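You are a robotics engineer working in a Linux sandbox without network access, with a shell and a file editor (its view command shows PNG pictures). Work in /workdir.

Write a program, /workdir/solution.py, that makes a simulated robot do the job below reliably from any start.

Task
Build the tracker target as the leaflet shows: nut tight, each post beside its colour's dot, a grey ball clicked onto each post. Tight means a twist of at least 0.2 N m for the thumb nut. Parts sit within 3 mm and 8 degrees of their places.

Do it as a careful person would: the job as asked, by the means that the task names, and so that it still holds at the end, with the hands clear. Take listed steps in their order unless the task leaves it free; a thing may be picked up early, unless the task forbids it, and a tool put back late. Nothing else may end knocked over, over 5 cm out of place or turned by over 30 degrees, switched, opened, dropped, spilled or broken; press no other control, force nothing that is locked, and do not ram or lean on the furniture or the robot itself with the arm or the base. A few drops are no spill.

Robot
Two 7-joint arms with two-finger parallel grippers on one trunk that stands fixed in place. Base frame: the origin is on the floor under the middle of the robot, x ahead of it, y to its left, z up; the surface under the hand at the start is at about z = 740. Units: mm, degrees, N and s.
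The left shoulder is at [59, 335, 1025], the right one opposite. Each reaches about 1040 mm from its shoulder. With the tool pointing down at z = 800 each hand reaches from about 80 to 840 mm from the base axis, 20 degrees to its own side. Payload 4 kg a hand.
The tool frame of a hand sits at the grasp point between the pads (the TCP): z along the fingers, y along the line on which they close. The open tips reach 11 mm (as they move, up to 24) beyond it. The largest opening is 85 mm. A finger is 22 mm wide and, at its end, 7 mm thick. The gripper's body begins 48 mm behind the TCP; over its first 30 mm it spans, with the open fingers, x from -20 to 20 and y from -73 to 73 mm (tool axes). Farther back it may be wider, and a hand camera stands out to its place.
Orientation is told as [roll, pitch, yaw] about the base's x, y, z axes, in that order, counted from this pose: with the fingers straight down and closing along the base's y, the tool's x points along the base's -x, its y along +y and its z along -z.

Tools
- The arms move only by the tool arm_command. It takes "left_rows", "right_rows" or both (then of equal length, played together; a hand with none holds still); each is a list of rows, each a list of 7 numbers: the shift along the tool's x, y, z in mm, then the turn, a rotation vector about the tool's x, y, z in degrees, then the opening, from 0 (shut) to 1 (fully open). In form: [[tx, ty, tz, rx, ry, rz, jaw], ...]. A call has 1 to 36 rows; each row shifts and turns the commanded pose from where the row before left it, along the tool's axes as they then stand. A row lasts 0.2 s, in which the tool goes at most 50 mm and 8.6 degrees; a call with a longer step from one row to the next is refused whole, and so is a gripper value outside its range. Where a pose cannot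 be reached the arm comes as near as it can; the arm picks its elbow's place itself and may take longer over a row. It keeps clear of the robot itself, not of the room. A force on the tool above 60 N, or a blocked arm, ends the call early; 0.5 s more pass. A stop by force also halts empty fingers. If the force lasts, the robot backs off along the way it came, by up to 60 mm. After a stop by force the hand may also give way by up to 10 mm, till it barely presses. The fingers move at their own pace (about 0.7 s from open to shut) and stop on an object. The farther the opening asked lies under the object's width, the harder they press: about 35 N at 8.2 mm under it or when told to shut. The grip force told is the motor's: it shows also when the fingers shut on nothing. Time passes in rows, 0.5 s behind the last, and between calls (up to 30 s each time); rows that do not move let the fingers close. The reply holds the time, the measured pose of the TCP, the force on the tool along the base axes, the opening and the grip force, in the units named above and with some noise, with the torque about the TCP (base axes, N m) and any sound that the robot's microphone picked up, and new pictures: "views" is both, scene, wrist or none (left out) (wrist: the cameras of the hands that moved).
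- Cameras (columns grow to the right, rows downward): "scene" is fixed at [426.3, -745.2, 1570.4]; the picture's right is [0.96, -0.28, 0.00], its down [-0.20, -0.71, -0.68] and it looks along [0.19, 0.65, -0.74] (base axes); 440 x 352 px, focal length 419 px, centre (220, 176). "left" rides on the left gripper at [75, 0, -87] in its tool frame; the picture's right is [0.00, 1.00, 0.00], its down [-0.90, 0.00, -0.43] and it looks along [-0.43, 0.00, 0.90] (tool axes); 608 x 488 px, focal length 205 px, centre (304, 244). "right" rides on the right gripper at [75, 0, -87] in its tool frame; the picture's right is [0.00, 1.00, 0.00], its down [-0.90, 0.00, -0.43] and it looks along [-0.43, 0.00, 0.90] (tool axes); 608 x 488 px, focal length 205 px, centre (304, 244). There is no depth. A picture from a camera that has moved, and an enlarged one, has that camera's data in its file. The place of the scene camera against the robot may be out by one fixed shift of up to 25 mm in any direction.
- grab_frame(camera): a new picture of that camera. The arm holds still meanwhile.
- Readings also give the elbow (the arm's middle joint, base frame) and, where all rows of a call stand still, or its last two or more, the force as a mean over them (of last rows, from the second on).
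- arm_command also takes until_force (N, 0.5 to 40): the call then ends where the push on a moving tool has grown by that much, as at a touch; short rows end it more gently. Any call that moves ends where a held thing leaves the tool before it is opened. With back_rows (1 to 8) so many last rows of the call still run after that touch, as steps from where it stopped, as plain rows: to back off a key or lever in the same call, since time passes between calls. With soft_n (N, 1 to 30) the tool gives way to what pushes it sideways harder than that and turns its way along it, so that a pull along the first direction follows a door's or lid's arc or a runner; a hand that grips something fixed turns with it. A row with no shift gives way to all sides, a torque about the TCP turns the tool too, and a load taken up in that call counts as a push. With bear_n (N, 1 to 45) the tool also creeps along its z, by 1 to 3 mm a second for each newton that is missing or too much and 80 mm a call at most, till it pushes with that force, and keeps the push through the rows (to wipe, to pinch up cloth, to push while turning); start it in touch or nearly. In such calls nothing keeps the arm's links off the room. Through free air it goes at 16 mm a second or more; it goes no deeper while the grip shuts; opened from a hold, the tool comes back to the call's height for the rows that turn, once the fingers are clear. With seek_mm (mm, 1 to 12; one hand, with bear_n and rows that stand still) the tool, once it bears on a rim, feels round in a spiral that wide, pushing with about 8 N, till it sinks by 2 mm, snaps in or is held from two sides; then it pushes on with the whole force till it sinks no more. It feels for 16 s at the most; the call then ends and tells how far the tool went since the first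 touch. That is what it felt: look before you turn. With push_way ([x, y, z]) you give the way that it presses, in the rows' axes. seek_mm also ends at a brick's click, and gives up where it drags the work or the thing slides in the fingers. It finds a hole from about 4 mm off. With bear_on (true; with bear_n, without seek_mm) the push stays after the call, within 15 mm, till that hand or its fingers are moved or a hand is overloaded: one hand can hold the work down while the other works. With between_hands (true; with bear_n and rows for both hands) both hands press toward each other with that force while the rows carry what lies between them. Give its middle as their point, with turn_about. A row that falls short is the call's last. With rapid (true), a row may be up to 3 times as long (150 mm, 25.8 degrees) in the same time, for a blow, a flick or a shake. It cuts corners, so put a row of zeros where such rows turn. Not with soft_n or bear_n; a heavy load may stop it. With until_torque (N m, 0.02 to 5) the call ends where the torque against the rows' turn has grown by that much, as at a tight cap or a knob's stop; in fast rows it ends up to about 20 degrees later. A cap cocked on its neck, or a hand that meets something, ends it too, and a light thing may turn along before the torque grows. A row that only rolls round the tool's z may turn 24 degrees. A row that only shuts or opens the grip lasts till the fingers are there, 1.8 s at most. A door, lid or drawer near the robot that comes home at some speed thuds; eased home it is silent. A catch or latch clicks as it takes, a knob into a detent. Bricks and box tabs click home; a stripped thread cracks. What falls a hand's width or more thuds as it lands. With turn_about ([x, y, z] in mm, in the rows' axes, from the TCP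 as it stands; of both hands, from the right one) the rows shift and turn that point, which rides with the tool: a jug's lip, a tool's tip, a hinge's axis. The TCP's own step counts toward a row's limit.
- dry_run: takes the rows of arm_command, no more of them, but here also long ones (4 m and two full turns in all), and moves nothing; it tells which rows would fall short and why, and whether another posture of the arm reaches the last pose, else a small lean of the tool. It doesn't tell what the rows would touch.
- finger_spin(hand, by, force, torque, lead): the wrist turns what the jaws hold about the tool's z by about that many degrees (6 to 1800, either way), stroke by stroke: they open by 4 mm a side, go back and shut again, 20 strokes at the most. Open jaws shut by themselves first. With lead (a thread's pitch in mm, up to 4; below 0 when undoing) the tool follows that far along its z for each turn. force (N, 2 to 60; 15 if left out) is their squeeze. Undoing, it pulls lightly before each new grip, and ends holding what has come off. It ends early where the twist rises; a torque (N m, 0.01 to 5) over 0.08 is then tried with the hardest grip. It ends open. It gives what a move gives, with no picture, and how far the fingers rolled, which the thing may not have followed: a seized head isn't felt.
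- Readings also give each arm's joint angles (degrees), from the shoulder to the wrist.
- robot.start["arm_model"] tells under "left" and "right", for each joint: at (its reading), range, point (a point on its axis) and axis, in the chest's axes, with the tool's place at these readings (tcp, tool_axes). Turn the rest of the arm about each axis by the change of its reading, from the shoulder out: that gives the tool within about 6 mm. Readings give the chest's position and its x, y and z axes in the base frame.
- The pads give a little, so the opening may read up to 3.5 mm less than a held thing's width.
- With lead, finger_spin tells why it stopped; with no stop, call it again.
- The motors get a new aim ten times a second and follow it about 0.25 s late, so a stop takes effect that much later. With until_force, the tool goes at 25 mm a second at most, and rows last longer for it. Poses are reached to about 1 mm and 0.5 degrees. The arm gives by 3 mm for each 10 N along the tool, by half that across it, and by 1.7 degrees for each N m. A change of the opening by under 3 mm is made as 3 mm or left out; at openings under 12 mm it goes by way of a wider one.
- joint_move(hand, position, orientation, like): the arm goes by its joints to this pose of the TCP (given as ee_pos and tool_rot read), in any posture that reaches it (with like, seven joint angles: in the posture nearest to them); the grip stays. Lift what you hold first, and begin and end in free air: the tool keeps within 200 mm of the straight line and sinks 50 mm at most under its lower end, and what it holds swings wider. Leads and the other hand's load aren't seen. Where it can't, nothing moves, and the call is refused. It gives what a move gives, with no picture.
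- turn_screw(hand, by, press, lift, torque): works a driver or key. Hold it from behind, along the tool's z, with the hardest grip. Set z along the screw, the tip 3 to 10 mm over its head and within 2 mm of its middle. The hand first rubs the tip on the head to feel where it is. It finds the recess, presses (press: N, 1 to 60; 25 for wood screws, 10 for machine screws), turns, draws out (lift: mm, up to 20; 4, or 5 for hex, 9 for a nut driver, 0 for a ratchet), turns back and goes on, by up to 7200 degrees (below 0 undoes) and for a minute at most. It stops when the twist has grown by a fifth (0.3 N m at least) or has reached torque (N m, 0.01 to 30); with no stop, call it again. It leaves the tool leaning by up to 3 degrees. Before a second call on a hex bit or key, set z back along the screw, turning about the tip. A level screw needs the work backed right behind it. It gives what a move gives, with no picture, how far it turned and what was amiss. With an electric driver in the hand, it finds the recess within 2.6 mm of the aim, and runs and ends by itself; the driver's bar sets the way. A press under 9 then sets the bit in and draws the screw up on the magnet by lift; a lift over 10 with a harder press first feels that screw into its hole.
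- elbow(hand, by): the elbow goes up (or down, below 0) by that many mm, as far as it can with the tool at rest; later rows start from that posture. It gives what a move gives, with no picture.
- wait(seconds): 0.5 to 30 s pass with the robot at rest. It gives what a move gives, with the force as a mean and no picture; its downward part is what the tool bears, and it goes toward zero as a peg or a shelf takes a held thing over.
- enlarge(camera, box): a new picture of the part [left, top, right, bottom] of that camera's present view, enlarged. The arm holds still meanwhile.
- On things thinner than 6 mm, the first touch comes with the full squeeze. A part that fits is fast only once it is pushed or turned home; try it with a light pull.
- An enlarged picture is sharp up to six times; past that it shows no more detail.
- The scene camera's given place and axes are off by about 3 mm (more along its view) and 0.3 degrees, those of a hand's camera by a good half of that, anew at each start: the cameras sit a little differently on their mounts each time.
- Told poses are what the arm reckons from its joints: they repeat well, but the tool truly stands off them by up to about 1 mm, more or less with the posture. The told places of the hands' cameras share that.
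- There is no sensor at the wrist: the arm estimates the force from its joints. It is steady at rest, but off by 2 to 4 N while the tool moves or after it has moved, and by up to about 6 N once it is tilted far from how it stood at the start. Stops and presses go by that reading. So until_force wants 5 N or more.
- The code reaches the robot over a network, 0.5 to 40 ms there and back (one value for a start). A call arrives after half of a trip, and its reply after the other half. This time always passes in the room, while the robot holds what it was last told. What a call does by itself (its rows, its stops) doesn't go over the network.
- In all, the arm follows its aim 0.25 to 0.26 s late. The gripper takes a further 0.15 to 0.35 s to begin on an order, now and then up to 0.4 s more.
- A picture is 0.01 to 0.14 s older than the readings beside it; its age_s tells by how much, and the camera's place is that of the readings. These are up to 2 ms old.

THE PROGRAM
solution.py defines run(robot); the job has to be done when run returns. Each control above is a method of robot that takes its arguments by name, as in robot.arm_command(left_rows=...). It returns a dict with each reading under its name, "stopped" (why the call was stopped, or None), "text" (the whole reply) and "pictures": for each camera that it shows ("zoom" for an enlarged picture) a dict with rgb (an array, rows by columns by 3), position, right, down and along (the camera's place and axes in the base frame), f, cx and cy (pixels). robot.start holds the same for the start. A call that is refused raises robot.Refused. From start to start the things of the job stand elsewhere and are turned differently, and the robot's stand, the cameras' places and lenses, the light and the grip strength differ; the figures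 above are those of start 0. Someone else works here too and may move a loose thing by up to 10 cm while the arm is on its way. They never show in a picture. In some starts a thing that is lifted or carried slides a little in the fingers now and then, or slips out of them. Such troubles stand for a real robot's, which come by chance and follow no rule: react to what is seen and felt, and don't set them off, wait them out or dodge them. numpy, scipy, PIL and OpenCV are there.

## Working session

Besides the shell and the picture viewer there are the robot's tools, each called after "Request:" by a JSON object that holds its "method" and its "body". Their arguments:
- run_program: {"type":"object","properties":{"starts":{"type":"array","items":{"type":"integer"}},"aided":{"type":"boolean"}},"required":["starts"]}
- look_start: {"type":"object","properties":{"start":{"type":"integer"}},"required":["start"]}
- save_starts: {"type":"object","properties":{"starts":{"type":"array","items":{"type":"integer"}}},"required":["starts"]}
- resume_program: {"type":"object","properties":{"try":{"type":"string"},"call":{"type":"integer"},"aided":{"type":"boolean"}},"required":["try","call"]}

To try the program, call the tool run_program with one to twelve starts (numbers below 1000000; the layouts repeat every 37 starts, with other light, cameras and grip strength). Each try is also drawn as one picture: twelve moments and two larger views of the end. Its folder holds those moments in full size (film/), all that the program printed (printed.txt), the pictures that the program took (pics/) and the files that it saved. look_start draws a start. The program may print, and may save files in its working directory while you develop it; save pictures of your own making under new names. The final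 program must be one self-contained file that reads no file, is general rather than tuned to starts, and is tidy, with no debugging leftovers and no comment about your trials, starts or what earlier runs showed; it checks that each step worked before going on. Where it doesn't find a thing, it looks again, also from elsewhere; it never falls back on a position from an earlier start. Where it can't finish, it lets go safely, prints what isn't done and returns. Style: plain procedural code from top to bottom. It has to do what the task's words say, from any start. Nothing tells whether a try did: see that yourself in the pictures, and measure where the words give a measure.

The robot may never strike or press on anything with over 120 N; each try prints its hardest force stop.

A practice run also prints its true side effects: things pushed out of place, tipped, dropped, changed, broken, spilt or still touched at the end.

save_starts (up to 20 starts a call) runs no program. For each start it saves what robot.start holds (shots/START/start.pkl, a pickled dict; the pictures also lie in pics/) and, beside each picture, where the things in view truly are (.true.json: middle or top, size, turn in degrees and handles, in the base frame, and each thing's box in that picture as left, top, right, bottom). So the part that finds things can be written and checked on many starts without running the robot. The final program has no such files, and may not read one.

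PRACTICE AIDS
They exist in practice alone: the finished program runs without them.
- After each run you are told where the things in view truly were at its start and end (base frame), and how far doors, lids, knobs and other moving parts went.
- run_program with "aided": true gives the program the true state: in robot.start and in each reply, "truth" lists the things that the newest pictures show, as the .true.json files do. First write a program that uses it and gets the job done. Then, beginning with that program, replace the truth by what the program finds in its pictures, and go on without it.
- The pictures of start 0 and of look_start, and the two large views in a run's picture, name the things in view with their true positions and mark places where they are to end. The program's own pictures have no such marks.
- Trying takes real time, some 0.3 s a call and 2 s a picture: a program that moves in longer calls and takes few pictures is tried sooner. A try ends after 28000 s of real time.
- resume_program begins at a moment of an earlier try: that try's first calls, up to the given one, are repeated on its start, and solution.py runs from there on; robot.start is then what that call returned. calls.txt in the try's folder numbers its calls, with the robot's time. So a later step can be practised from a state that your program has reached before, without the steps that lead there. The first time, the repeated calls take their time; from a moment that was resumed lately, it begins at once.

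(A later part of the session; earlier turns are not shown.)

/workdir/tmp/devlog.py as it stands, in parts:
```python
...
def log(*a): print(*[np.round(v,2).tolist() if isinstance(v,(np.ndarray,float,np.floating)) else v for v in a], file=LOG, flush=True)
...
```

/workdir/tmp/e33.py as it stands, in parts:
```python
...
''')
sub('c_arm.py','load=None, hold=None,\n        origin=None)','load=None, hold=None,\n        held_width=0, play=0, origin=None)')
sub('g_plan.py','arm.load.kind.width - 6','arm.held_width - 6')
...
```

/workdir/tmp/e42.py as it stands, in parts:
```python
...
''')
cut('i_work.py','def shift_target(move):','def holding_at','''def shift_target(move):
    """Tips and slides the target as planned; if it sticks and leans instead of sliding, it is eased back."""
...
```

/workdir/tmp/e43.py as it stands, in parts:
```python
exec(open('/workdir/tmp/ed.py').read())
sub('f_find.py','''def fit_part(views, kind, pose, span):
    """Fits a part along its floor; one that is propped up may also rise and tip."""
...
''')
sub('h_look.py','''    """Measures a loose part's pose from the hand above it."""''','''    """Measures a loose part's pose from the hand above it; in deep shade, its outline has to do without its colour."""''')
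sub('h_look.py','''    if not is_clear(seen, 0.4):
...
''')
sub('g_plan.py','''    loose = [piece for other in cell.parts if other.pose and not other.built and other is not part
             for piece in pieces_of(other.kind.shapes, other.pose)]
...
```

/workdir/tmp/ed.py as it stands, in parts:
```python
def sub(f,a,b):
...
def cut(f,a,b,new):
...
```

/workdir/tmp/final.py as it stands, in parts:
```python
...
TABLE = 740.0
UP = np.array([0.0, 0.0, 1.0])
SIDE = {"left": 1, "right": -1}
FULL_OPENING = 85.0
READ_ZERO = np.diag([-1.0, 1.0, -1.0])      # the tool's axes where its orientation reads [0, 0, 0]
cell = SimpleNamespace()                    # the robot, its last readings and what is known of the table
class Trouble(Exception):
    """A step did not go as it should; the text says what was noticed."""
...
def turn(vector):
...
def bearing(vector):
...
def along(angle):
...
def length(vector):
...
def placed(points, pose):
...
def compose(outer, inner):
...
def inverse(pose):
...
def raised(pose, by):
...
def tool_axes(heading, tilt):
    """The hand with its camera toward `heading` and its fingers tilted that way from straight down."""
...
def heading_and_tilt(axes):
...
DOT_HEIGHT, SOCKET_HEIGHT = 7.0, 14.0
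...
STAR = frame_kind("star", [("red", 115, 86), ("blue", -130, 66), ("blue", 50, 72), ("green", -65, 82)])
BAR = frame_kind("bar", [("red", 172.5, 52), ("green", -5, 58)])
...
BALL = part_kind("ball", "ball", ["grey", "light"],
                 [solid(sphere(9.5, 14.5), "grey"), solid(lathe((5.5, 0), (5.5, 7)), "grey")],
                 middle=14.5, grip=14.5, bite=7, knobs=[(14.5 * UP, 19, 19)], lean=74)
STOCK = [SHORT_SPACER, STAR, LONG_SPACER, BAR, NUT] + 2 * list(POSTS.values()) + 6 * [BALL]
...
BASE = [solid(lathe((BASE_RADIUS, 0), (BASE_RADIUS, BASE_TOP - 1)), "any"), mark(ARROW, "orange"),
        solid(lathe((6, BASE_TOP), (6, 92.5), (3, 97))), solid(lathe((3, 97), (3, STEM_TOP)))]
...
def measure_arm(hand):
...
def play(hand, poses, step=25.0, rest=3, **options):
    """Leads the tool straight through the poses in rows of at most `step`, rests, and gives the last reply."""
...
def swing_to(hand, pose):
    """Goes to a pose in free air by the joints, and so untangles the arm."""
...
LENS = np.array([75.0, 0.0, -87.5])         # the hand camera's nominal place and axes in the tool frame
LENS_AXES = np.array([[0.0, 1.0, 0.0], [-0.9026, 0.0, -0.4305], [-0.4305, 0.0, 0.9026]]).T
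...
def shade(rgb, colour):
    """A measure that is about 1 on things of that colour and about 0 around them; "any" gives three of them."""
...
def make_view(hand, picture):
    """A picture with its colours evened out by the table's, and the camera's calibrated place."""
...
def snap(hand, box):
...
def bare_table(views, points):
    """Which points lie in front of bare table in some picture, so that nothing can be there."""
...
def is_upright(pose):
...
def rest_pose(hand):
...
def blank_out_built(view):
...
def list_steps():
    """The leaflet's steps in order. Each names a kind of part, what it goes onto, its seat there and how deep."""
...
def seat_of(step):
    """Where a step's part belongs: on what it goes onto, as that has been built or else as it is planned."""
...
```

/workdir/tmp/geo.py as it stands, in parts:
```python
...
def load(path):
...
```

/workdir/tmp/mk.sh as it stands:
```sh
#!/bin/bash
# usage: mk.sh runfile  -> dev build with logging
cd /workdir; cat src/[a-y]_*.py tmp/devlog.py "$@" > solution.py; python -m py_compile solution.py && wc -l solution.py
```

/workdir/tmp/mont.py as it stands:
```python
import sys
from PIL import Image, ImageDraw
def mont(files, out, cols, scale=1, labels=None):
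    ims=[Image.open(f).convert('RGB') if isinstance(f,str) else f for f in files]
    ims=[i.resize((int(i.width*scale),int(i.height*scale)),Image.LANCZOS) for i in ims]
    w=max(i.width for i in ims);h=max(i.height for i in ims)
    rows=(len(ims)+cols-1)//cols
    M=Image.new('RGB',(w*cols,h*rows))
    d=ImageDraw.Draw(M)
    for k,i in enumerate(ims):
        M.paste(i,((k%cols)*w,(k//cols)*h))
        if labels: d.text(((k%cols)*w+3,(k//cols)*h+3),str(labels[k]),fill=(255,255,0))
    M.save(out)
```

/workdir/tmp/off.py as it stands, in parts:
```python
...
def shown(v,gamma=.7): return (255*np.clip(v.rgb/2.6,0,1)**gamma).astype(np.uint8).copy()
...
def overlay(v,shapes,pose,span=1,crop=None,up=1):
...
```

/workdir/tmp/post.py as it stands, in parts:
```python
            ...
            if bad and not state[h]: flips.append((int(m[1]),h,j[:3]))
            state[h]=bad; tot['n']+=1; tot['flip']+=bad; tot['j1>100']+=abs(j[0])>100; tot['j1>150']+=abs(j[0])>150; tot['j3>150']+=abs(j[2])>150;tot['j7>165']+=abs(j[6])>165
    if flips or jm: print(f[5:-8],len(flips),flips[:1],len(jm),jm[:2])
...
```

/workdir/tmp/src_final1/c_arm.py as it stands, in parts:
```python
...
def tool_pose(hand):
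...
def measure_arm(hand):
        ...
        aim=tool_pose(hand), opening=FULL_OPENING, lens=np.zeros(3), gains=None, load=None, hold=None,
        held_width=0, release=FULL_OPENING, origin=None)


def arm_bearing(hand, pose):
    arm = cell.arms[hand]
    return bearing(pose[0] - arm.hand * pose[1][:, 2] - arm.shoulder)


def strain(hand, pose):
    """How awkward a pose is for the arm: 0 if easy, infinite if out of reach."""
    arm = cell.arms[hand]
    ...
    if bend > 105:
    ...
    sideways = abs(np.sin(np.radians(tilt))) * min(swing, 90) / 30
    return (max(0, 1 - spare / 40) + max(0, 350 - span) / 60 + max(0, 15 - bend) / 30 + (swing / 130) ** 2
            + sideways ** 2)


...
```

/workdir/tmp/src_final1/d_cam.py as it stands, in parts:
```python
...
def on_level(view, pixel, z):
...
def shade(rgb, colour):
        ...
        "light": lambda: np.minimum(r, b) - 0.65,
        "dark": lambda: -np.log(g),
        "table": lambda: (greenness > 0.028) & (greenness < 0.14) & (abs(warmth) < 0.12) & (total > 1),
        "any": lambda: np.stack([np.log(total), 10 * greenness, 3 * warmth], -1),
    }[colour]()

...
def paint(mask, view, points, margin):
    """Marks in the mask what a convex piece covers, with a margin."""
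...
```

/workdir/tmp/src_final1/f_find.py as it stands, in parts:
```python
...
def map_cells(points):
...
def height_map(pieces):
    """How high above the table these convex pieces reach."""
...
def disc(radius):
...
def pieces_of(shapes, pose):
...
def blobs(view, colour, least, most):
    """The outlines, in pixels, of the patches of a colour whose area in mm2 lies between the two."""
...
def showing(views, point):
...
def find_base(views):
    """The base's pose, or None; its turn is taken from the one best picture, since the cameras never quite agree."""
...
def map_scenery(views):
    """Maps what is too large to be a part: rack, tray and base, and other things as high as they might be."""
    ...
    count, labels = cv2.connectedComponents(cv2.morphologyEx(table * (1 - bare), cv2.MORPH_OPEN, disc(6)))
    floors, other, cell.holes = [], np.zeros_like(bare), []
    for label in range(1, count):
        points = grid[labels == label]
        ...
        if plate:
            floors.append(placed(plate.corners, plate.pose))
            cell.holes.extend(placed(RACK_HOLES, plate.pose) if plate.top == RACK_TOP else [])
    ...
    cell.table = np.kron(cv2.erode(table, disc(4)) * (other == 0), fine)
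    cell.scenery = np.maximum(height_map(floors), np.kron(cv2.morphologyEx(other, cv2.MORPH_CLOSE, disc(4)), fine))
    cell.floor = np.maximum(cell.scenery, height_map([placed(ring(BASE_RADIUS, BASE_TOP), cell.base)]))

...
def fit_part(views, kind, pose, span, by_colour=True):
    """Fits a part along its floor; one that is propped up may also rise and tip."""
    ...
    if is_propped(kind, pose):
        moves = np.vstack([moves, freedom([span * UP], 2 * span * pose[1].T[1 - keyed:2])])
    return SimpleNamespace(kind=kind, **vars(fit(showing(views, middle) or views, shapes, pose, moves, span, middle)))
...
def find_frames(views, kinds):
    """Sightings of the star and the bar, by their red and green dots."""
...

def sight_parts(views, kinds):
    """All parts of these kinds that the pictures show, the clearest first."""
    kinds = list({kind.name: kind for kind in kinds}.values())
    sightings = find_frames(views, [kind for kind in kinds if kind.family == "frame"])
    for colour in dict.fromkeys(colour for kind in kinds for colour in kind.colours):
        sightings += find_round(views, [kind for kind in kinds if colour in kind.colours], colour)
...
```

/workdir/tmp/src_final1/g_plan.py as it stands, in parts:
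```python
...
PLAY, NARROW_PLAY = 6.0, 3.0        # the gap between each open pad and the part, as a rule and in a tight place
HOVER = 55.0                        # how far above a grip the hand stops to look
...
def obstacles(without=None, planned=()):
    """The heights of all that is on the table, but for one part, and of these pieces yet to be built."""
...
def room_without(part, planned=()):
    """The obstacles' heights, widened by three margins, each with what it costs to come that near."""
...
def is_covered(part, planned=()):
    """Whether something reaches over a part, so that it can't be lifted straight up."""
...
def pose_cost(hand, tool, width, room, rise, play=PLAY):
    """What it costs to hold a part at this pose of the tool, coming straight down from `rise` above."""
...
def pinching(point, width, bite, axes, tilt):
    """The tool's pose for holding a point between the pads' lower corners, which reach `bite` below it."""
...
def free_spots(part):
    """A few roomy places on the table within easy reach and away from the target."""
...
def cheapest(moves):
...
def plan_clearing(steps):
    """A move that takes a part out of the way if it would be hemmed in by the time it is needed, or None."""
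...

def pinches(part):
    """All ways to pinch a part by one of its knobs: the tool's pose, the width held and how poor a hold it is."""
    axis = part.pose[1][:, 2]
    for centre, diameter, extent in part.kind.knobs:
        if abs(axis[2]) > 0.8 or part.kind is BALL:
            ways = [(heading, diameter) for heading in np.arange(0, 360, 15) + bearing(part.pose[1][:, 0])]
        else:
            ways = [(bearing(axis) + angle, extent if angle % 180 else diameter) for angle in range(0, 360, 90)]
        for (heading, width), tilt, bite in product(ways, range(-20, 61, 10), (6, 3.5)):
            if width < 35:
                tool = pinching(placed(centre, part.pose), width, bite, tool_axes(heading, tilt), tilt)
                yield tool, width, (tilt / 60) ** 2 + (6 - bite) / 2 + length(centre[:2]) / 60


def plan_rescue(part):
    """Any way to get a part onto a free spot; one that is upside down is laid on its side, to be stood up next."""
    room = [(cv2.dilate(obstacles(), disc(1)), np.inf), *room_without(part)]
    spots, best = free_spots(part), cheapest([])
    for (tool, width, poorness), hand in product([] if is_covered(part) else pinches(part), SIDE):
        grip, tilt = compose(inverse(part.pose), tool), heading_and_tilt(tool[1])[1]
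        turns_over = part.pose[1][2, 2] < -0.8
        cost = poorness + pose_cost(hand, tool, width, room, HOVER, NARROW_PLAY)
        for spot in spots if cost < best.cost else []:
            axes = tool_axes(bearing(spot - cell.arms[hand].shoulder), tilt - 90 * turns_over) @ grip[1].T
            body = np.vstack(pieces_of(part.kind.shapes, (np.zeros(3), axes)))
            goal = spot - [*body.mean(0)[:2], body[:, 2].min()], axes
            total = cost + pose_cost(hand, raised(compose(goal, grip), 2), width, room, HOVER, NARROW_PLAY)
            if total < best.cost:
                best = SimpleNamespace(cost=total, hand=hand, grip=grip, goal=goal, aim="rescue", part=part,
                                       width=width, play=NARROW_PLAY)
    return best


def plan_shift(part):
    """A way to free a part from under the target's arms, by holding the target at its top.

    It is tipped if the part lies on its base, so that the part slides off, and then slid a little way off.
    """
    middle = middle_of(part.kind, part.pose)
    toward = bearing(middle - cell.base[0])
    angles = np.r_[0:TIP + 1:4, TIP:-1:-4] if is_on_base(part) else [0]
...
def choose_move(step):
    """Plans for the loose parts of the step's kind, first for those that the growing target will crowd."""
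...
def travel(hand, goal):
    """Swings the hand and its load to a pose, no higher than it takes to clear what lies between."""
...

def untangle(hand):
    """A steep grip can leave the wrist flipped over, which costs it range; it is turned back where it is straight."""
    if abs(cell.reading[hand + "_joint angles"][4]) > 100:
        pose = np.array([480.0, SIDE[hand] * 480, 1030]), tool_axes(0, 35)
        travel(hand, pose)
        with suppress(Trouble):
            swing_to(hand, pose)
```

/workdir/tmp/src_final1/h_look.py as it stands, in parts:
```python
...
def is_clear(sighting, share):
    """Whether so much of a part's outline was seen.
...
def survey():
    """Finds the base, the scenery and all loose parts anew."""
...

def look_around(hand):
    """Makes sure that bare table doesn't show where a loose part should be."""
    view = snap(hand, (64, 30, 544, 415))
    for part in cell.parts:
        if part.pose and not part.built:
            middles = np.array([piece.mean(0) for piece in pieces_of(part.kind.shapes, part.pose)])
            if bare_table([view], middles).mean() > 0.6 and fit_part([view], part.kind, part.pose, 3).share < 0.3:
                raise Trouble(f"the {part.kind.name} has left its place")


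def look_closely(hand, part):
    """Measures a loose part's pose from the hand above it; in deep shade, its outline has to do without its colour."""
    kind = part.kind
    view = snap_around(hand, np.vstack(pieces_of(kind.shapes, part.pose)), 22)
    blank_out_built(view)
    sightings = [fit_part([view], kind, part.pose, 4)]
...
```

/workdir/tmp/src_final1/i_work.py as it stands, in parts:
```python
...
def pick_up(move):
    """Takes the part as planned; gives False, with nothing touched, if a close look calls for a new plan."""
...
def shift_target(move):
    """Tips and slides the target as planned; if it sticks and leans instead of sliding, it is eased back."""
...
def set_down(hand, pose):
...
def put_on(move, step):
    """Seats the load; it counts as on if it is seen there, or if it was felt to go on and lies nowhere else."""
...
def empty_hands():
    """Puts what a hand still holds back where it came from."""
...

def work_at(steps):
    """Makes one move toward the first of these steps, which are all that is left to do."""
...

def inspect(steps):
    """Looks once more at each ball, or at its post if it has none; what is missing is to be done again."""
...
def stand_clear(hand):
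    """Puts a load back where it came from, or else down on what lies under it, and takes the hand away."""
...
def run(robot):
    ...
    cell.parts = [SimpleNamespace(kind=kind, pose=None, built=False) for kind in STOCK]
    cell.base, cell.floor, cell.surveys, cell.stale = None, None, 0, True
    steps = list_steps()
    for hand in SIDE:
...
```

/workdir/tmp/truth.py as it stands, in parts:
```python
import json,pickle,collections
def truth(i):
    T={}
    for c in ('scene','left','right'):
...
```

```bash
cd /workdir; cat > tmp/r5.py <<'E'

def run(robot):
    cell.robot, cell.reading = robot, robot.start
    cell.arms = {h: measure_arm(h) for h in SIDE}; cell.floor = None
    for a in cell.arms.values(): a.shoulder[:] = [57, np.sign(a.shoulder[1]) * 334, 1025]
    h = 'right'
    def show(tag): print(tag, cell.reading['time'], cell.reading[h + '_ee_pos'], cell.reading[h + '_joint angles'], cell.reading[h + '_elbow'])
    show('start')
    play(h, [raised(cell.arms[h].aim, 100)])
    pose = np.array([570.0, -480, 1030]), tool_axes(0, 35)
    play(h, [pose]); show('there')
    for k in range(2):
        try: swing_to(h, pose); show('swung')
        except Trouble as t: print(t)
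    play(h, [(np.array([450., 30, 900]), tool_axes(45, 35))]); show('steep')
    play(h, [(np.array([450., 30, 800]), tool_axes(45, 35))]); show('steep')
    play(h, [(np.array([575., -45, 900]), tool_axes(0, 35))]); show('steep')
    play(h, [rest_pose(h)]); show('rest')
    play(h, [pose]); show('there')
    try: swing_to(h, pose); show('swung')
    except Trouble as t: print(t)
E
tmp/mk.sh tmp/r5.py; grep -h -E 'TROUBLE.*(short|refused|stopped)' runs/0[34]*/log.txt | cut -c1-80 | sort | uniq -c; sed -i "s/tot\['j3>150'\]+=abs(j\[2\])>150/tot['j3>100']+=abs(j[2])>100;tot['j2<0']+=j[1]<0/" tmp/post.py; python tmp/post.py | tail -1
```

```text
1728 solution.py
      1 TROUBLE joint_move was refused (it found no way there; nothing moved)
      1 TROUBLE no short spacer is to be seen
      1 TROUBLE the fingers closed to 0.0 mm instead of on the short spacer
      1 TROUBLE the short spacer has left its place
      6 TROUBLE the short spacer is no longer between the fingers
Counter({'n': 13235, 'j7>165': 57, 'j3>100': 13, 'flip': 0, 'j1>100': 0, 'j1>150': 0, 'j2<0': 0})
```

Request:
{"method": "resume_program", "body": {"try": "046_start104", "call": 124}}

```text
start 104: the program ran to its end; ended at 267 s after 10 calls; force stops 0; side effects: none; picture: runs/050_start104/film.png
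truly, at the start (base frame, mm): short spacer middle [449.0, 32.0, 750.0], turned 157.0 degrees; four-armed star middle [706.0, 335.0, 748.0], turned -83.0 degrees; long spacer middle [531.0, -169.0, 755.0], turned 139.0 degrees; two-armed bar middle [770.0, -287.0, 748.0], turned 78.0 degrees; long post middle [587.0, 305.0, 784.0], turned -90.0 degrees; medium post middle [533.0, 255.0, 774.0], turned -90.0 degrees; short post middle [590.0, 98.0, 760.0], turned -62.0 degrees; medium post middle [587.0, 255.0, 774.0], turned -90.0 degrees; long post middle [587.0, 205.0, 784.0], turned -90.0 degrees; short post middle [387.0, 295.0, 760.0], turned 123.0 degrees; thumb nut middle [457.0, -57.0, 747.0], turned 41.0 degrees; marker ball middle [609.0, -173.0, 752.0], turned 45.0 degrees; marker ball middle [542.0, -343.0, 760.0], turned -100.0 degrees; marker ball middle [407.0, -367.0, 752.0], turned 64.0 degrees; marker ball middle [582.0, -302.0, 760.0], turned -82.0 degrees; marker ball middle [587.0, -345.0, 760.0], turned -90.0 degrees
truly, at the end (base frame, mm): short spacer middle [575.0, -44.0, 766.0], turned 157.0 degrees; four-armed star middle [577.0, -43.0, 784.0], turned -90.0 degrees; long spacer middle [583.0, 65.0, 750.0], turned 156.0 degrees; two-armed bar middle [770.0, -287.0, 748.0], turned 78.0 degrees; long post middle [587.0, 305.0, 784.0], turned -90.0 degrees; medium post middle [533.0, 255.0, 774.0], turned -90.0 degrees; short post middle [590.0, 98.0, 760.0], turned -62.0 degrees; medium post middle [587.0, 255.0, 774.0], turned -90.0 degrees; long post middle [587.0, 205.0, 784.0], turned -90.0 degrees; short post middle [387.0, 295.0, 760.0], turned 123.0 degrees; thumb nut middle [457.0, -57.0, 747.0], turned 41.0 degrees; marker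 ball middle [609.0, -173.0, 752.0], turned 45.0 degrees; marker ball middle [407.0, -367.0, 752.0], turned 64.0 degrees; marker ball middle [582.0, -302.0, 760.0], turned -82.0 degrees; marker ball middle [587.0, -345.0, 760.0], turned -90.0 degrees; marker ball middle [577.0, -383.0, 760.0], turned 14.0 degrees
start 236.8 [589.4, -8.2, 881.0] [34.2, 47.6, -0.5, 64.9, 7.7, 64.4, -36.2] [320.1, -159.9, 1307.9]
there 243.6 [571.5, -479.8, 1030.2] [-28.7, 12.7, -5.3, 106.3, -24.5, 30.9, 42.2] [138.0, -378.9, 1435.0]
swung 244.3 [570.1, -480.2, 1030.0] [-28.5, 12.4, -5.0, 106.6, -24.2, 30.6, 41.5] [137.1, -378.0, 1436.0]
swung 245.0 [570.1, -480.3, 1030.0] [-28.5, 12.4, -5.0, 106.6, -24.2, 30.6, 41.5] [137.1, -378.0, 1436.0]
steep 250.5 [449.7, 30.2, 898.9] [38.4, 24.2, -4.0, 120.4, -18.1, 0.7, 21.6] [198.0, -227.1, 1408.9]
steep 252.4 [450.1, 30.0, 800.0] [32.8, 39.4, -11.8, 124.1, -14.4, -18.4, 20.5] [286.1, -190.1, 1350.8]
steep 255.1 [575.2, -44.7, 899.7] [76.1, 42.8, 57.0, 105.2, -41.7, 21.6, -1.6] [137.7, -51.0, 1330.1]
rest 260.4 [329.8, -479.6, 980.3] [37.3, 9.4, 76.4, 116.2, -10.4, 61.9, 43.6] [125.9, -293.0, 1439.0]
there 263.5 [569.9, -479.8, 1030.6] [21.5, 17.4, 59.0, 108.0, -52.2, 42.9, 65.8] [184.8, -290.1, 1424.9]
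swung 267.3 [569.6, -480.2, 1030.1] [-33.0, 12.7, -10.3, 106.5, -22.3, 30.3, 39.9] [134.1, -384.0, 1436.0]
```

```bash
cd /workdir; cat > tmp/r5.py <<'E'

def run(robot):
    cell.robot, cell.reading = robot, robot.start
    cell.arms = {h: measure_arm(h) for h in SIDE}; cell.floor = None
    h = 'right'; cell.arms[h].opening = 0
    def show(tag): print(tag, cell.reading['time'], cell.reading[h + '_ee_pos'], cell.reading[h + '_joint angles'], cell.reading[h + '_elbow'], cell.reading[h + '_width'], cell.reading['stopped'])
    show('start')
    play(h, [raised(cell.arms[h].aim, 100)]); show('up')
    pose = np.array([570.0, -480, 1030]), tool_axes(0, 35)
    play(h, [pose]); show('there')
    for k in range(2):
        try: swing_to(h, pose); show('swung')
        except Trouble as t: print(t)
    pose = rest_pose(h)
    play(h, [pose]); show('rest')
    try: swing_to(h, pose); show('swung')
    except Trouble as t: print(t)
    pose = np.array([570.0, -480, 1030]), tool_axes(0, 35)
    try: swing_to(h, pose); show('swung')
    except Trouble as t: print(t)
E
tmp/mk.sh tmp/r5.py
```

```text
1727 solution.py
```

Request:
{"method": "resume_program", "body": {"try": "046_start104", "call": 138}}

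```text
start 104: the program ran to its end; ended at 292 s after 7 calls; force stops 0; side effects: target bar is still touched; picture: runs/051_start104/film.png
truly, at the start (base frame, mm): short spacer middle [449.0, 32.0, 750.0], turned 157.0 degrees; four-armed star middle [706.0, 335.0, 748.0], turned -83.0 degrees; long spacer middle [531.0, -169.0, 755.0], turned 139.0 degrees; two-armed bar middle [770.0, -287.0, 748.0], turned 78.0 degrees; long post middle [587.0, 305.0, 784.0], turned -90.0 degrees; medium post middle [533.0, 255.0, 774.0], turned -90.0 degrees; short post middle [590.0, 98.0, 760.0], turned -62.0 degrees; medium post middle [587.0, 255.0, 774.0], turned -90.0 degrees; long post middle [587.0, 205.0, 784.0], turned -90.0 degrees; short post middle [387.0, 295.0, 760.0], turned 123.0 degrees; thumb nut middle [457.0, -57.0, 747.0], turned 41.0 degrees; marker ball middle [609.0, -173.0, 752.0], turned 45.0 degrees; marker ball middle [542.0, -343.0, 760.0], turned -100.0 degrees; marker ball middle [407.0, -367.0, 752.0], turned 64.0 degrees; marker ball middle [582.0, -302.0, 760.0], turned -82.0 degrees; marker ball middle [587.0, -345.0, 760.0], turned -90.0 degrees
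truly, at the end (base frame, mm): short spacer middle [575.0, -44.0, 766.0], turned 157.0 degrees; four-armed star middle [577.0, -43.0, 784.0], turned -90.0 degrees; long spacer middle [575.0, -45.0, 807.0], turned 117.0 degrees; two-armed bar middle [579.0, -481.0, 1007.0], turned 110.0 degrees; long post middle [587.0, 305.0, 784.0], turned -90.0 degrees; medium post middle [533.0, 255.0, 774.0], turned -90.0 degrees; short post middle [590.0, 98.0, 760.0], turned -62.0 degrees; medium post middle [587.0, 255.0, 774.0], turned -90.0 degrees; long post middle [587.0, 205.0, 784.0], turned -90.0 degrees; short post middle [387.0, 295.0, 760.0], turned 123.0 degrees; thumb nut middle [457.0, -57.0, 747.0], turned 41.0 degrees; marker ball middle [609.0, -173.0, 752.0], turned 45.0 degrees; marker ball middle [542.0, -343.0, 760.0], turned -100.0 degrees; marker ball middle [407.0, -367.0, 752.0], turned 64.0 degrees; marker ball middle [582.0, -302.0, 760.0], turned -82.0 degrees; marker ball middle [587.0, -345.0, 760.0], turned -90.0 degrees
start 272.0 [709.7, -355.7, 800.7] [156.9, -67.3, 125.2, 61.0, 56.5, 72.9, -80.2] [421.1, -466.9, 1191.9] 28.7 None
up 273.9 [709.4, -356.2, 900.3] [157.6, -61.2, 121.6, 54.1, 53.1, 83.6, -75.9] [404.0, -455.1, 1232.1] 28.7 None
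there 277.0 [569.2, -479.7, 1030.1] [97.8, -42.6, 86.1, 108.4, 61.3, 47.9, -31.8] [109.1, -606.0, 1339.0] 28.7 None
swung 284.5 [570.0, -480.4, 1029.8] [-31.7, 12.7, -8.8, 106.4, -22.4, 30.4, 39.9] [135.0, -383.1, 1434.9] 28.7 None
swung 285.2 [570.0, -480.3, 1030.1] [-31.6, 12.6, -8.8, 106.4, -22.4, 30.5, 39.9] [134.7, -381.9, 1436.1] 28.7 None
rest 288.3 [330.2, -479.8, 979.9] [-30.5, 4.8, -1.3, 114.7, 0.0, 60.4, 29.1] [87.0, -352.1, 1443.9] 28.7 None
swung 289.6 [330.3, -479.9, 979.9] [-42.9, 5.3, -14.7, 114.3, 1.4, 60.4, 27.4] [84.0, -359.9, 1443.8] 28.7 None
swung 291.8 [570.2, -479.4, 1029.4] [-32.8, 12.8, -10.2, 106.4, -22.2, 30.3, 39.9] [135.1, -384.9, 1435.1] 28.7 None
```

```bash
cd /workdir; for f in runs/0{2,3,4}*_start*/printed.txt; do case $f in runs/044*|runs/040*|runs/041*|runs/042*) ;; *) grep -h -o 'the [a-z ]* is no longer between' $f;; esac; done | sort | uniq -c; grep -l -E 'the (bar|star) is no longer' runs/*/printed.txt | tr '\n' ' '; ls runs | cut -c1-3 | uniq -c | tr '\n' ' '; python - <<'E'
import glob,json,os
F=sorted(glob.glob('runs/046_start100/pics/*_zoom.png'),key=lambda f:int(os.path.basename(f).split('_')[0]))
print()
for f in F[24:115]:
    j=json.load(open(f[:-4]+'.json'))
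    if round(j['f'],-1) not in (390,380,400): print(os.path.basename(f)[:3], [round(x) for x in j['position']], round(j.get('f',0)), end=' | ')
E
```

```text
      2 the ball is no longer between
      4 the bar is no longer between
      2 the blue post is no longer between
      6 the long spacer is no longer between
      3 the red post is no longer between
      2 the short spacer is no longer between
      4 the star is no longer between
runs/014_start2/printed.txt runs/024_start5/printed.txt runs/025_start43/printed.txt runs/025_start53/printed.txt runs/032_start26/printed.txt runs/032_start28/printed.txt runs/039_start54/printed.txt runs/044_start1/printed.txt runs/044_start11/printed.txt runs/044_start2/printed.txt runs/044_start3/printed.txt runs/044_start5/printed.txt runs/044_start8/printed.txt runs/046_start103/printed.txt       1 002       1 004       1 005       1 006       1 007       3 008       3 009      10 010       1 011       2 012       1 013       3 014       1 015       1 016       1 017       1 018       1 019       1 020       1 021       1 022       1 023      12 024       6 025       1 026       4 027       4 028       6 029       1 030       4 031       6 032       3 033       1 034       3 035       1 036       3 037       3 038       6 039       1 040       1 041       1 042       6 043       6 044       1 045       6 046       1 047       1 048       1 049       1 050       1 051 
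060 [602, 71, 937] 260 | 061 [602, 71, 938] 1235 | 071 [664, -85, 1005] 1235 | 072 [664, -85, 1005] 808 | 080 [678, -96, 954] 1235 | 083 [894, 243, 934] 260 | 084 [894, 243, 934] 491 | 114 [479, -6, 914] 260 | 164 [477, -7, 913] 260 | 211 [478, -6, 914] 260 | 257 [476, -6, 916] 260 | 313 [540, 37, 916] 260 | 323 [696, -148, 983] 329 | 324 [696, -148, 983] 753 | 332 [703, -164, 951] 433 | 338 [656, -17, 939] 260 | 
```

```bash
cd /workdir; python - <<'E'
import glob,json,os,numpy as np,sys
sys.path.insert(0,'tmp')
from PIL import Image
from mont import mont
I=(84,114,164,257,313,338)
ims=[Image.open(f'runs/046_start100/pics/{i:03d}_zoom.png').convert('RGB') for i in I]
mont(ims,'tmp/a.png',3,.72,list(I))
E
ls runs/046_start100/pics | grep png | sed -n '27,45p' | tr '\n' ' '
```

```text
053_zoom.png 060_zoom.png 061_zoom.png 071_zoom.png 072_zoom.png 080_zoom.png 083_zoom.png 084_zoom.png 095_zoom.png 114_zoom.png 119_zoom.png 122_zoom.png 124_zoom.png 126_zoom.png 129_zoom.png 131_zoom.png 133_zoom.png 136_zoom.png 138_zoom.png 
```

View /workdir/tmp/a.png

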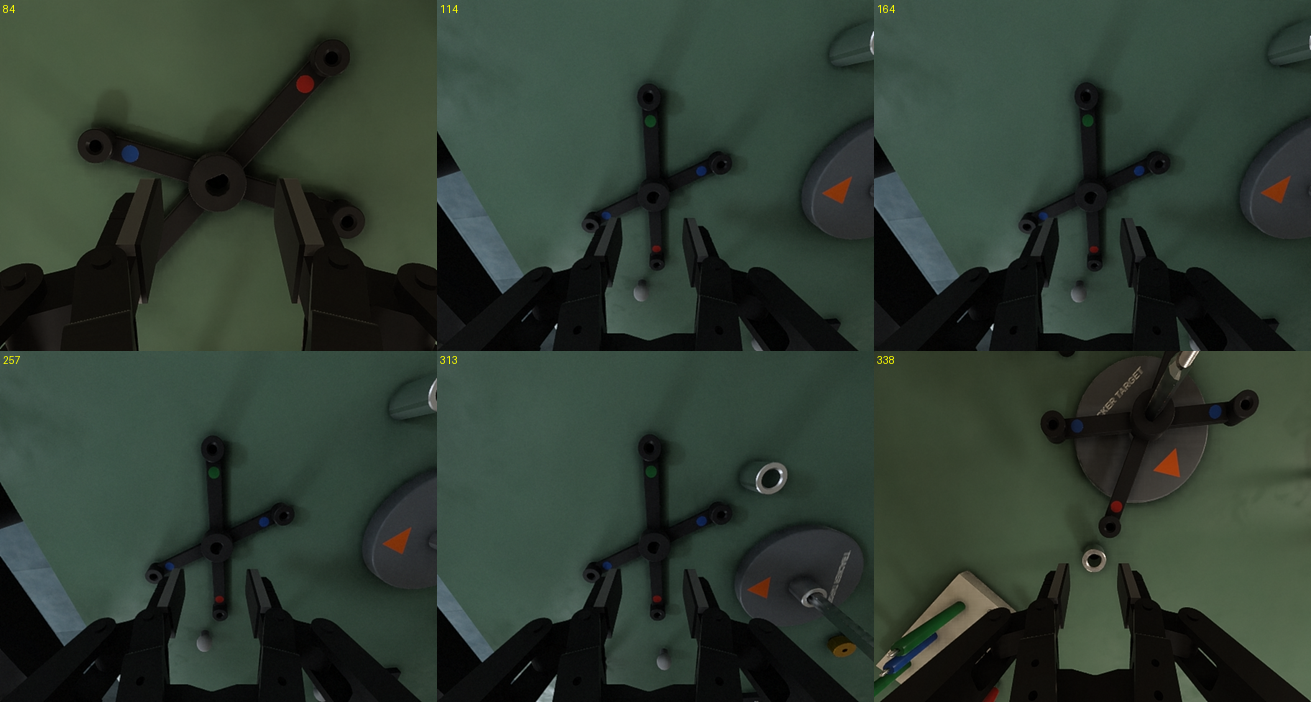

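```bash
cd /workdir; cat tmp/ed.py; cat > tmp/plainviews.py <<'E'
exec(open('/workdir/tmp/off.py').read())
import json
def plain_views(run, ids):
    cell.arms={h:SimpleNamespace(lens=np.zeros(3),gains=None,load=None,opening=85.) for h in SIDE}
    out=[]
    for i in ids:
        f=f'/workdir/runs/{run}/pics/{i:03d}_zoom.png'; p=json.load(open(f[:-4]+'.json')); p['rgb']=np.array(Image.open(f).convert('RGB'))
        h='left' if p['position'][1]>0 else 'right'; A=np.column_stack([p['right'],p['down'],p['along']])@LENS_AXES.T
        cell.reading={h+'_ee_pos':np.array(p['position'])-A@LENS,h+'_tool_rot':Rotation.from_matrix(A@READ_ZERO).as_euler('xyz',degrees=True),h+'_width':85.}
        v=make_view(h,p); v.id=i; out.append(v)
    return out
E
python - <<'E'
exec(open('/workdir/tmp/plainviews.py').read())
V=plain_views('046_start103',[342,376,340,387])
ims=[]
for v in V:
    d=shade(v.rgb,'dark'); im=shown(v); im[d>.5]=(0,0,255); im[d>.75]=(255,255,0); im[d>1]=(255,0,0); ims.append(Image.fromarray(im))
mont(ims,'tmp/a.png',2,.9,[v.id for v in V])
E
```

```text
def sub(f,a,b):
    f='/workdir/src/'+f; s=open(f).read(); assert s.count(a)==1,(f,a,s.count(a)); open(f,'w').write(s.replace(a,b))
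def cut(f,a,b,new):
    f='/workdir/src/'+f; s=open(f).read(); i=s.index(a); j=s.index(b,i) if b else len(s); open(f,'w').write(s[:i]+new+s[j:])
```

View /workdir/tmp/a.png

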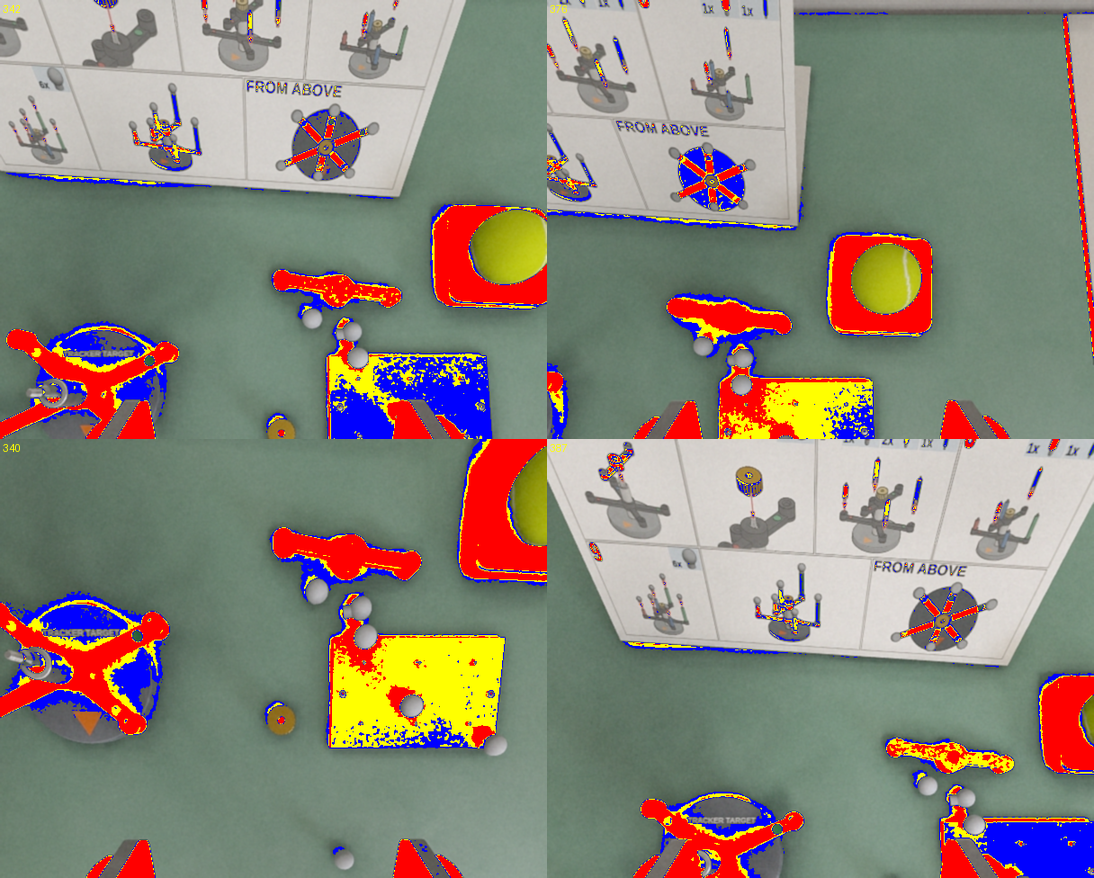

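```bash
cd /workdir; cat > tmp/e50.py <<'E'
exec(open('/workdir/tmp/ed.py').read())
sub('d_cam.py','''        "dark": lambda: -np.log(g),
''','''        "dark": lambda: -np.log(g),
        "black": lambda: -np.log(g) / 1.4 - 4 * np.maximum(greenness, 0),
''')
# scenery: keep the floors
sub('f_find.py','''    floors, other, cell.holes = [], np.zeros_like(bare), []
''','''    other, cell.floors, cell.holes = np.zeros_like(bare), [], []
''')
sub('f_find.py','''            floors.append(placed(plate.corners, plate.pose))''','''            cell.floors.append(placed(plate.corners, plate.pose))''')
sub('f_find.py','''    cell.scenery = np.maximum(height_map(floors), np.kron(cv2.morphologyEx(other, cv2.MORPH_CLOSE, disc(4)), fine))
''','''    cell.scenery = np.maximum(height_map(cell.floors), np.kron(cv2.morphologyEx(other, cv2.MORPH_CLOSE, disc(4)), fine))
''')
sub('f_find.py','''2 * span * pose[1].T[1 - keyed:2])''','''2 * span * pose[1].T[1 - keyed:2 + keyed])''')
sub('f_find.py','''def sight_parts(views, kinds):''','''def find_by_outline(views, kind):
    """Sightings of a frame that hides its dots, as when it lies upside down: a black patch that ends in a socket."""
    views = [SimpleNamespace(**{**vars(view), "hidden": view.hidden.copy()}) for view in views]
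    for view, floor in product(views, cell.floors + pieces_of(BASE, cell.base)):
        paint(view.hidden, view, floor, 1)
    sightings = []
    for view in views:
        for hull in blobs(view, "black", 1000, 20000):
            corners = [on_level(view, pixel, TABLE + 10) for pixel in hull]
            ends = max(combinations(corners, 2), key=lambda pair: length(pair[0] - pair[1]))
            if any(seen.share > 0.7 and length(seen.pose[0] - np.mean(ends, axis=0)) < 40 for seen in sightings):
                continue
            for (end, other), (_, socket), roll in product((ends, ends[::-1]), kind.seats, (0, 90, 180, 270)):
                axes = turn(bearing(end - other) * UP) @ turn([roll, 0, 0]) @ turn(-bearing(socket) * UP)
                place = end - 9 * along(bearing(end - other)) - axes @ (socket - SOCKET_HEIGHT / 2 * UP)
                place[2] = TABLE - np.vstack(pieces_of(kind.shapes, (np.zeros(3), axes)))[:, 2].min()
                if cell.table[map_cells(place)]:
                    sightings.append(fit_part(views, kind, (place, axes), 4))
    for seen in sorted(sightings, key=merit)[-1:]:
        sightings.append(fit_part(views, kind, (seen.pose[0], turn([0.1, 0.1, 0]) @ seen.pose[1]), 4))
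    log('outline', kind.name, len(sightings), [(round(s.share, 2), round(s.pose[1][2, 2], 2), np.round(s.pose[0]).tolist()) for s in sorted(sightings, key=merit)[::-1][:5]])
    return [seen for seen in sightings if seen.share > 0.55]


def sight_parts(views, kinds):''')
sub('f_find.py','''    sightings = find_frames(views, [kind for kind in kinds if kind.family == "frame"])
''','''    frames = [kind for kind in kinds if kind.family == "frame"]
    sightings = find_frames(views, frames)
    for kind in frames:
        if not any(seen.kind is kind and seen.share > 0.5 for seen in sightings):
            sightings += find_by_outline(views, kind)
''')
E
python tmp/e50.py; cat > tmp/t_over.py <<'E'
exec(open('/workdir/tmp/plainviews.py').read())
import time
for ids in ([304,306,308,310,312,314,316,318,321,325,327,329,331,333,336,338,340,342],[349,351,353,355,357,359,361,364,366,370,372,374,376,378,380,383,385,387]):
    V=plain_views('046_start103',ids); cell.base=find_base(V); map_scenery(V)
    cell.parts=[SimpleNamespace(kind=kind,pose=None,built=False) for kind in STOCK]; steps=list_steps()
    for s in steps[:3]:
        s.part=next(p for p in cell.parts if p.kind is s.kind and not p.built); s.part.pose=seat_of(s); s.part.built=True
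    for v in V: blank_out_built(v)
    t=time.time(); S=sight_parts(V,[BAR]); print(time.time()-t,[(s.kind.name,s.share,s.pose[0],s.pose[1][2,2],bearing(s.pose[1][:,0])) for s in S])
    print(find_by_outline(V,STAR))
mont([overlay(v,BAR.shapes,S[0].pose,1,400) for v in showing(V,S[0].pose[0])][:6],'tmp/a.png',3,1)
E
python tmp/t_over.py
```

```text
base 0.89
outline bar 25 [(np.float64(0.92), np.float64(-1.0), [724.0, -178.0, 756.0]), (np.float64(0.92), np.float64(-1.0), [724.0, -178.0, 756.0]), (np.float64(0.93), np.float64(-1.0), [725.0, -178.0, 755.0]), (np.float64(0.79), np.float64(-1.0), [727.0, -172.0, 756.0]), (np.float64(0.78), np.float64(-1.0), [727.0, -172.0, 756.0])]
1.0541667938232422 [('bar', np.float64(0.9235845952972953), array([ 724.34082089, -177.66791561,  756.        ]), np.float64(-1.0000000000000002), np.float64(74.63561087196692))]
outline star 152 [(np.float64(0.32), np.float64(-1.0), [724.0, -186.0, 756.0]), (np.float64(0.32), np.float64(-1.0), [724.0, -186.0, 756.0]), (np.float64(0.32), np.float64(-1.0), [724.0, -186.0, 756.0]), (np.float64(0.32), np.float64(-1.0), [724.0, -186.0, 756.0]), (np.float64(0.32), np.float64(-1.0), [728.0, -164.0, 756.0])]
[]
base 0.9
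outline bar 33 [(np.float64(0.92), np.float64(-1.0), [725.0, -178.0, 756.0]), (np.float64(0.92), np.float64(-1.0), [725.0, -178.0, 756.0]), (np.float64(0.93), np.float64(-1.0), [725.0, -178.0, 755.0]), (np.float64(0.78), np.float64(-1.0), [727.0, -172.0, 756.0]), (np.float64(0.78), np.float64(-1.0), [727.0, -172.0, 756.0])]
1.7566113471984863 [('bar', np.float64(0.917046646069397), array([ 724.58728188, -177.67817134,  756.        ]), np.float64(-0.9999999999999999), np.float64(74.6305343082511))]
outline star 164 [(np.float64(0.32), np.float64(-1.0), [728.0, -164.0, 756.0]), (np.float64(0.32), np.float64(-1.0), [728.0, -164.0, 756.0]), (np.float64(0.32), np.float64(-1.0), [728.0, -164.0, 756.0]), (np.float64(0.32), np.float64(-1.0), [728.0, -164.0, 756.0]), (np.float64(0.3), np.float64(-1.0), [729.0, -158.0, 756.0])]
[]
```

```bash
cd /workdir; cat > tmp/e51.py <<'E'
exec(open('/workdir/tmp/ed.py').read())
cut('g_plan.py','def pinches(part):','def plan_shift(part):','''def pinches(part):
    """All ways to pinch a part by one of its knobs: the knob, the tool's pose, the width and how poor a hold it is."""
    axis = part.pose[1][:, 2]
    for centre, diameter, extent in part.kind.knobs:
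        if abs(axis[2]) > 0.8 or part.kind is BALL:
            ways = [(heading, diameter) for heading in np.arange(0, 360, 15) + bearing(part.pose[1][:, 0])]
        else:
            ways = [(bearing(axis) + angle, extent if angle % 180 else diameter) for angle in range(0, 360, 90)]
        for (heading, width), tilt, bite in product(ways, range(-20, 61, 10), (6, 3.5)):
            if width < 35:
                tool = pinching(placed(centre, part.pose), width, bite, tool_axes(heading, tilt), tilt)
                yield centre, tool, width, (tilt / 60) ** 2 + (6 - bite) / 2 + length(centre[:2]) / 60


def ways_down(part, knob, grip, outward):
    """The part's axes in which to set it down after a pinch, each with its cost; the arm reaches `outward`.

    A part that is upside down is laid on its side, to be stood up next. An overturned frame is stood on its far end,
    leaning so that it comes to rest on its underside, or else it is laid along the arm, where that is easier.
    """
    tilt = heading_and_tilt(part.pose[1] @ grip[1])[1]
    if part.kind.family != "frame" or is_upright(part.pose):
        yield tool_axes(outward, tilt - 90 * (part.pose[1][2, 2] < -0.8)) @ grip[1].T, 0
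        return
    yield tool_axes(outward, tilt) @ grip[1].T, 13
    for swing in range(0, 360, 30) if knob[:2].any() and tilt >= 40 else []:
        axes = turn((outward + swing) * UP) @ turn([0, -60, 0]) @ turn(-bearing(knob) * UP)
        yield axes, 3 * abs(axes[2] @ grip[1][:, 1])


def plan_rescue(part):
    """Any way to get a part onto a free spot."""
    room = [(cv2.dilate(obstacles(), disc(1)), np.inf), *room_without(part)]
    spots, best = free_spots(part), cheapest([])
    for (knob, tool, width, poorness), hand in product([] if is_covered(part) else pinches(part), SIDE):
        grip = compose(inverse(part.pose), tool)
        cost = poorness + pose_cost(hand, tool, width, room, HOVER, NARROW_PLAY)
        for spot in spots if cost < best.cost else []:
            for axes, price in ways_down(part, knob, grip, bearing(spot - cell.arms[hand].shoulder)):
                body = np.vstack(pieces_of(part.kind.shapes, (np.zeros(3), axes)))
                goal = spot - [*body.mean(0)[:2], body[:, 2].min()], axes
                total = cost + price + pose_cost(hand, raised(compose(goal, grip), 2), width, room, HOVER, NARROW_PLAY)
                if total < best.cost:
                    best = SimpleNamespace(cost=total, hand=hand, grip=grip, goal=goal, aim="rescue", part=part,
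                                           width=width, play=NARROW_PLAY)
    return best


''')
# untangle
cut('g_plan.py','def untangle(hand):',None,'''def untangle(hand):
    """A steep grip can leave the wrist or the shoulder flipped over, which costs range; they are turned back."""
    joints = np.array(cell.reading[hand + "_joint angles"])
    if joints[1] < 0 or abs(joints[[0, 2, 4]]).max() > 100:
        pose = np.array([570.0, SIDE[hand] * 480, 1030]), tool_axes(0, 35)
        travel(hand, pose)
        with suppress(Trouble):
            swing_to(hand, pose)
''')
# mishaps
sub('c_arm.py','''    """How awkward a pose is for the arm: 0 if easy, infinite if out of reach."""''','''    """How awkward a pose is for the arm: 0 if easy, infinite if out of reach, and more where it has had trouble."""''')
sub('c_arm.py','''    return (max(0, 1 - spare / 40) + max(0, 350 - span) / 60 + max(0, 15 - bend) / 30 + (swing / 130) ** 2
            + sideways ** 2)''','''    mishaps = sum(length(place - pose[0]) < 45 and (axes * pose[1]).sum() > 2.88 for place, axes in arm.mishaps)
    return (max(0, 1 - spare / 40) + max(0, 350 - span) / 60 + max(0, 15 - bend) / 30 + (swing / 130) ** 2
            + sideways ** 2 + 0.5 * mishaps * (mishaps - 1))''')
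sub('c_arm.py','''        held_width=0, release=FULL_OPENING, origin=None)''','''        held_width=0, release=FULL_OPENING, origin=None, goal=tool_pose(hand), mishaps=[])''')
sub('g_plan.py','''    arm = cell.arms[hand]
    if cell.floor is None:
''','''    arm = cell.arms[hand]
    arm.goal = goal
    if cell.floor is None:
''')
cut('i_work.py','def work_at(steps):','def inspect(steps):','''def carry_out(move, step):
    if move.aim == "shift":
        shift_target(move)
        cell.stale = True
    elif pick_up(move):
        if move.aim == "seat":
            put_on(move, step)
        else:
            set_down(move.hand, move.goal)
            cell.stale = move.aim == "rescue"


def work_at(steps):
    """Makes one move toward the first of these steps, which are all that is left to do."""
    empty_hands()
    if cell.stale:
        survey()
    move = plan_clearing(steps) or choose_move(steps[0])
    log('PLAN', steps[0].name, move.aim, move.hand, move.cost, *(heading_and_tilt((cell.base if move.aim == 'shift' else move.part.pose)[1] @ move.grip[1])), *([move.goal[0], len(move.tipping)] if move.aim == 'shift' else [move.part.kind.name, move.part.pose[0], move.goal[0], *heading_and_tilt(move.goal[1] @ move.grip[1])]))
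    try:
        carry_out(move, steps[0])
    except Trouble:
        cell.arms[move.hand].mishaps.append(cell.arms[move.hand].goal)
        raise


''')
# doubts
cut('h_look.py','def look_around(hand):','def look_closely','''def look_around(hand):
    """Makes sure that bare table doesn't show where a loose part should be.

    Shiny metal can mirror the table, so a place is called into doubt only once.
    """
    view = snap(hand, (64, 30, 544, 415))
    for part in cell.parts:
        if part.pose and not part.built and all(length(place - part.pose[0]) > 6 for place in cell.doubted):
            middles = np.array([piece.mean(0) for piece in pieces_of(part.kind.shapes, part.pose)])
            if bare_table([view], middles).mean() > 0.6 and fit_part([view], part.kind, part.pose, 3).share < 0.3:
                cell.doubted.append(part.pose[0])
                raise Trouble(f"the {part.kind.name} seems to have left its place")


''')
sub('i_work.py','''    cell.base, cell.floor, cell.surveys, cell.stale = None, None, 0, True
''','''    cell.base, cell.floor, cell.surveys, cell.stale, cell.doubted = None, None, 0, True, []
''')
E
python tmp/e51.py; cat > tmp/flip.py <<'E'

def force_over(part, roll):
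    """dev: leave a frame upside down (roll 180) or on its side (roll 90)"""
    global ways_down
    real = ways_down
    def fake(part, knob, grip, outward):
        tilt = heading_and_tilt(part.pose[1] @ grip[1])[1]
        for swing in range(0, 360, 30) if knob[:2].any() and tilt >= 40 else []:
            axes = turn((outward + swing) * UP) @ turn([0, -60 if roll == 180 else -8, 0]) @ turn([roll, 0, 0]) @ turn(-bearing(knob) * UP)
            if roll != 180: axes = turn((outward + swing) * UP) @ turn([0, -25, 0]) @ turn([np.sign(roll) * 80, 0, 0]) @ turn(-bearing(knob) * UP)
            yield axes, 3 * abs(axes[2] @ grip[1][:, 1])
    ways_down = fake
    move = plan_rescue(part)
    ways_down = real
    log('FORCE', part.kind.name, roll, move.cost)
    if move.cost < np.inf: carry_out(move, None)
    cell.stale = True
def attitude(p): return p.pose and (np.round(p.pose[0]).tolist(), round(p.pose[1][2, 2], 2))
def run(robot):
    cell.robot, cell.reading = robot, robot.start
    cell.arms = {hand: measure_arm(hand) for hand in SIDE}
    cell.parts = [SimpleNamespace(kind=kind, pose=None, built=False) for kind in STOCK]
    cell.base, cell.floor, cell.surveys, cell.stale, cell.doubted = None, None, 0, True, []
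    steps = list_steps()
    for hand in SIDE: swing_to(hand, rest_pose(hand))
    survey()
    for kind, roll in TESTS:
        part = next(p for p in cell.parts if p.kind is kind)
        for k in range(5):
            try:
                empty_hands()
                if k == 0: force_over(part, roll)
                else:
                    move = plan_rescue(part)
                    log('PLAN', move.hand, move.cost, *heading_and_tilt(part.pose[1] @ move.grip[1]), *heading_and_tilt(move.goal[1] @ move.grip[1]), move.goal[0])
                    carry_out(move, None)
            except Trouble as t: print('trouble', t)
            empty_hands(); survey(); print(kind.name, roll, k, attitude(part))
            if not part.pose or is_upright(part.pose): break
    for hand in SIDE: stand_clear(hand)
TESTS = [(BAR, 180), (STAR, 180), (BAR, 90)]
E
tmp/mk.sh tmp/flip.py; cat > tmp/t_over2.py <<'E'
exec(open('/workdir/tmp/t_over.py').read().split('mont(')[0])
cell.reading=pickle.load(open("/workdir/shots/29/start.pkl",'rb')); cell.arms={h:measure_arm(h) for h in SIDE}
for s in sight_parts(V,[p.kind for p in cell.parts if not p.built]):
    p=next((p for p in cell.parts if p.kind is s.kind and not p.pose),None)
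    if p and is_clear(s,.52): p.pose=s.pose
part=next(p for p in cell.parts if p.kind is BAR)
for k in range(2):
    t=time.time(); m=choose_move(steps[3]); print(time.time()-t,m.aim,m.hand,m.cost,heading_and_tilt(part.pose[1]@m.grip[1]),heading_and_tilt(m.goal[1]@m.grip[1]),m.goal[0],m.goal[1][2,2],compose(m.goal,m.grip)[0])
    part.pose=m.goal
E
python tmp/t_over2.py | tail -2
```

```text
1805 solution.py
0.8101494312286377 rescue left 7.430766527761181 (np.float64(269.6305343082511), np.float64(40.00000000000001)) (np.float64(79.689769466741), np.float64(-80.48863263780476)) [441.23501114 305.22210188 792.33374363] 0.5000000000000003 [446.54197191 347.1096015  844.34606658]
0.2784452438354492 rescue right 5.8419799372117724 (np.float64(84.72813824003846), np.float64(59.999999999999986)) (np.float64(-54.86061079432773), np.float64(-59.994089259405484)) [ 425.23724292 -304.40951321  797.54035952] 0.5 [ 426.7119414  -306.13564686  851.96519959]
```

```bash
cd /workdir; sed -i 's/and tilt >= 40 else/and tilt > 45 else/' src/g_plan.py tmp/flip.py; tmp/mk.sh tmp/flip.py
```

```text
1805 solution.py
```

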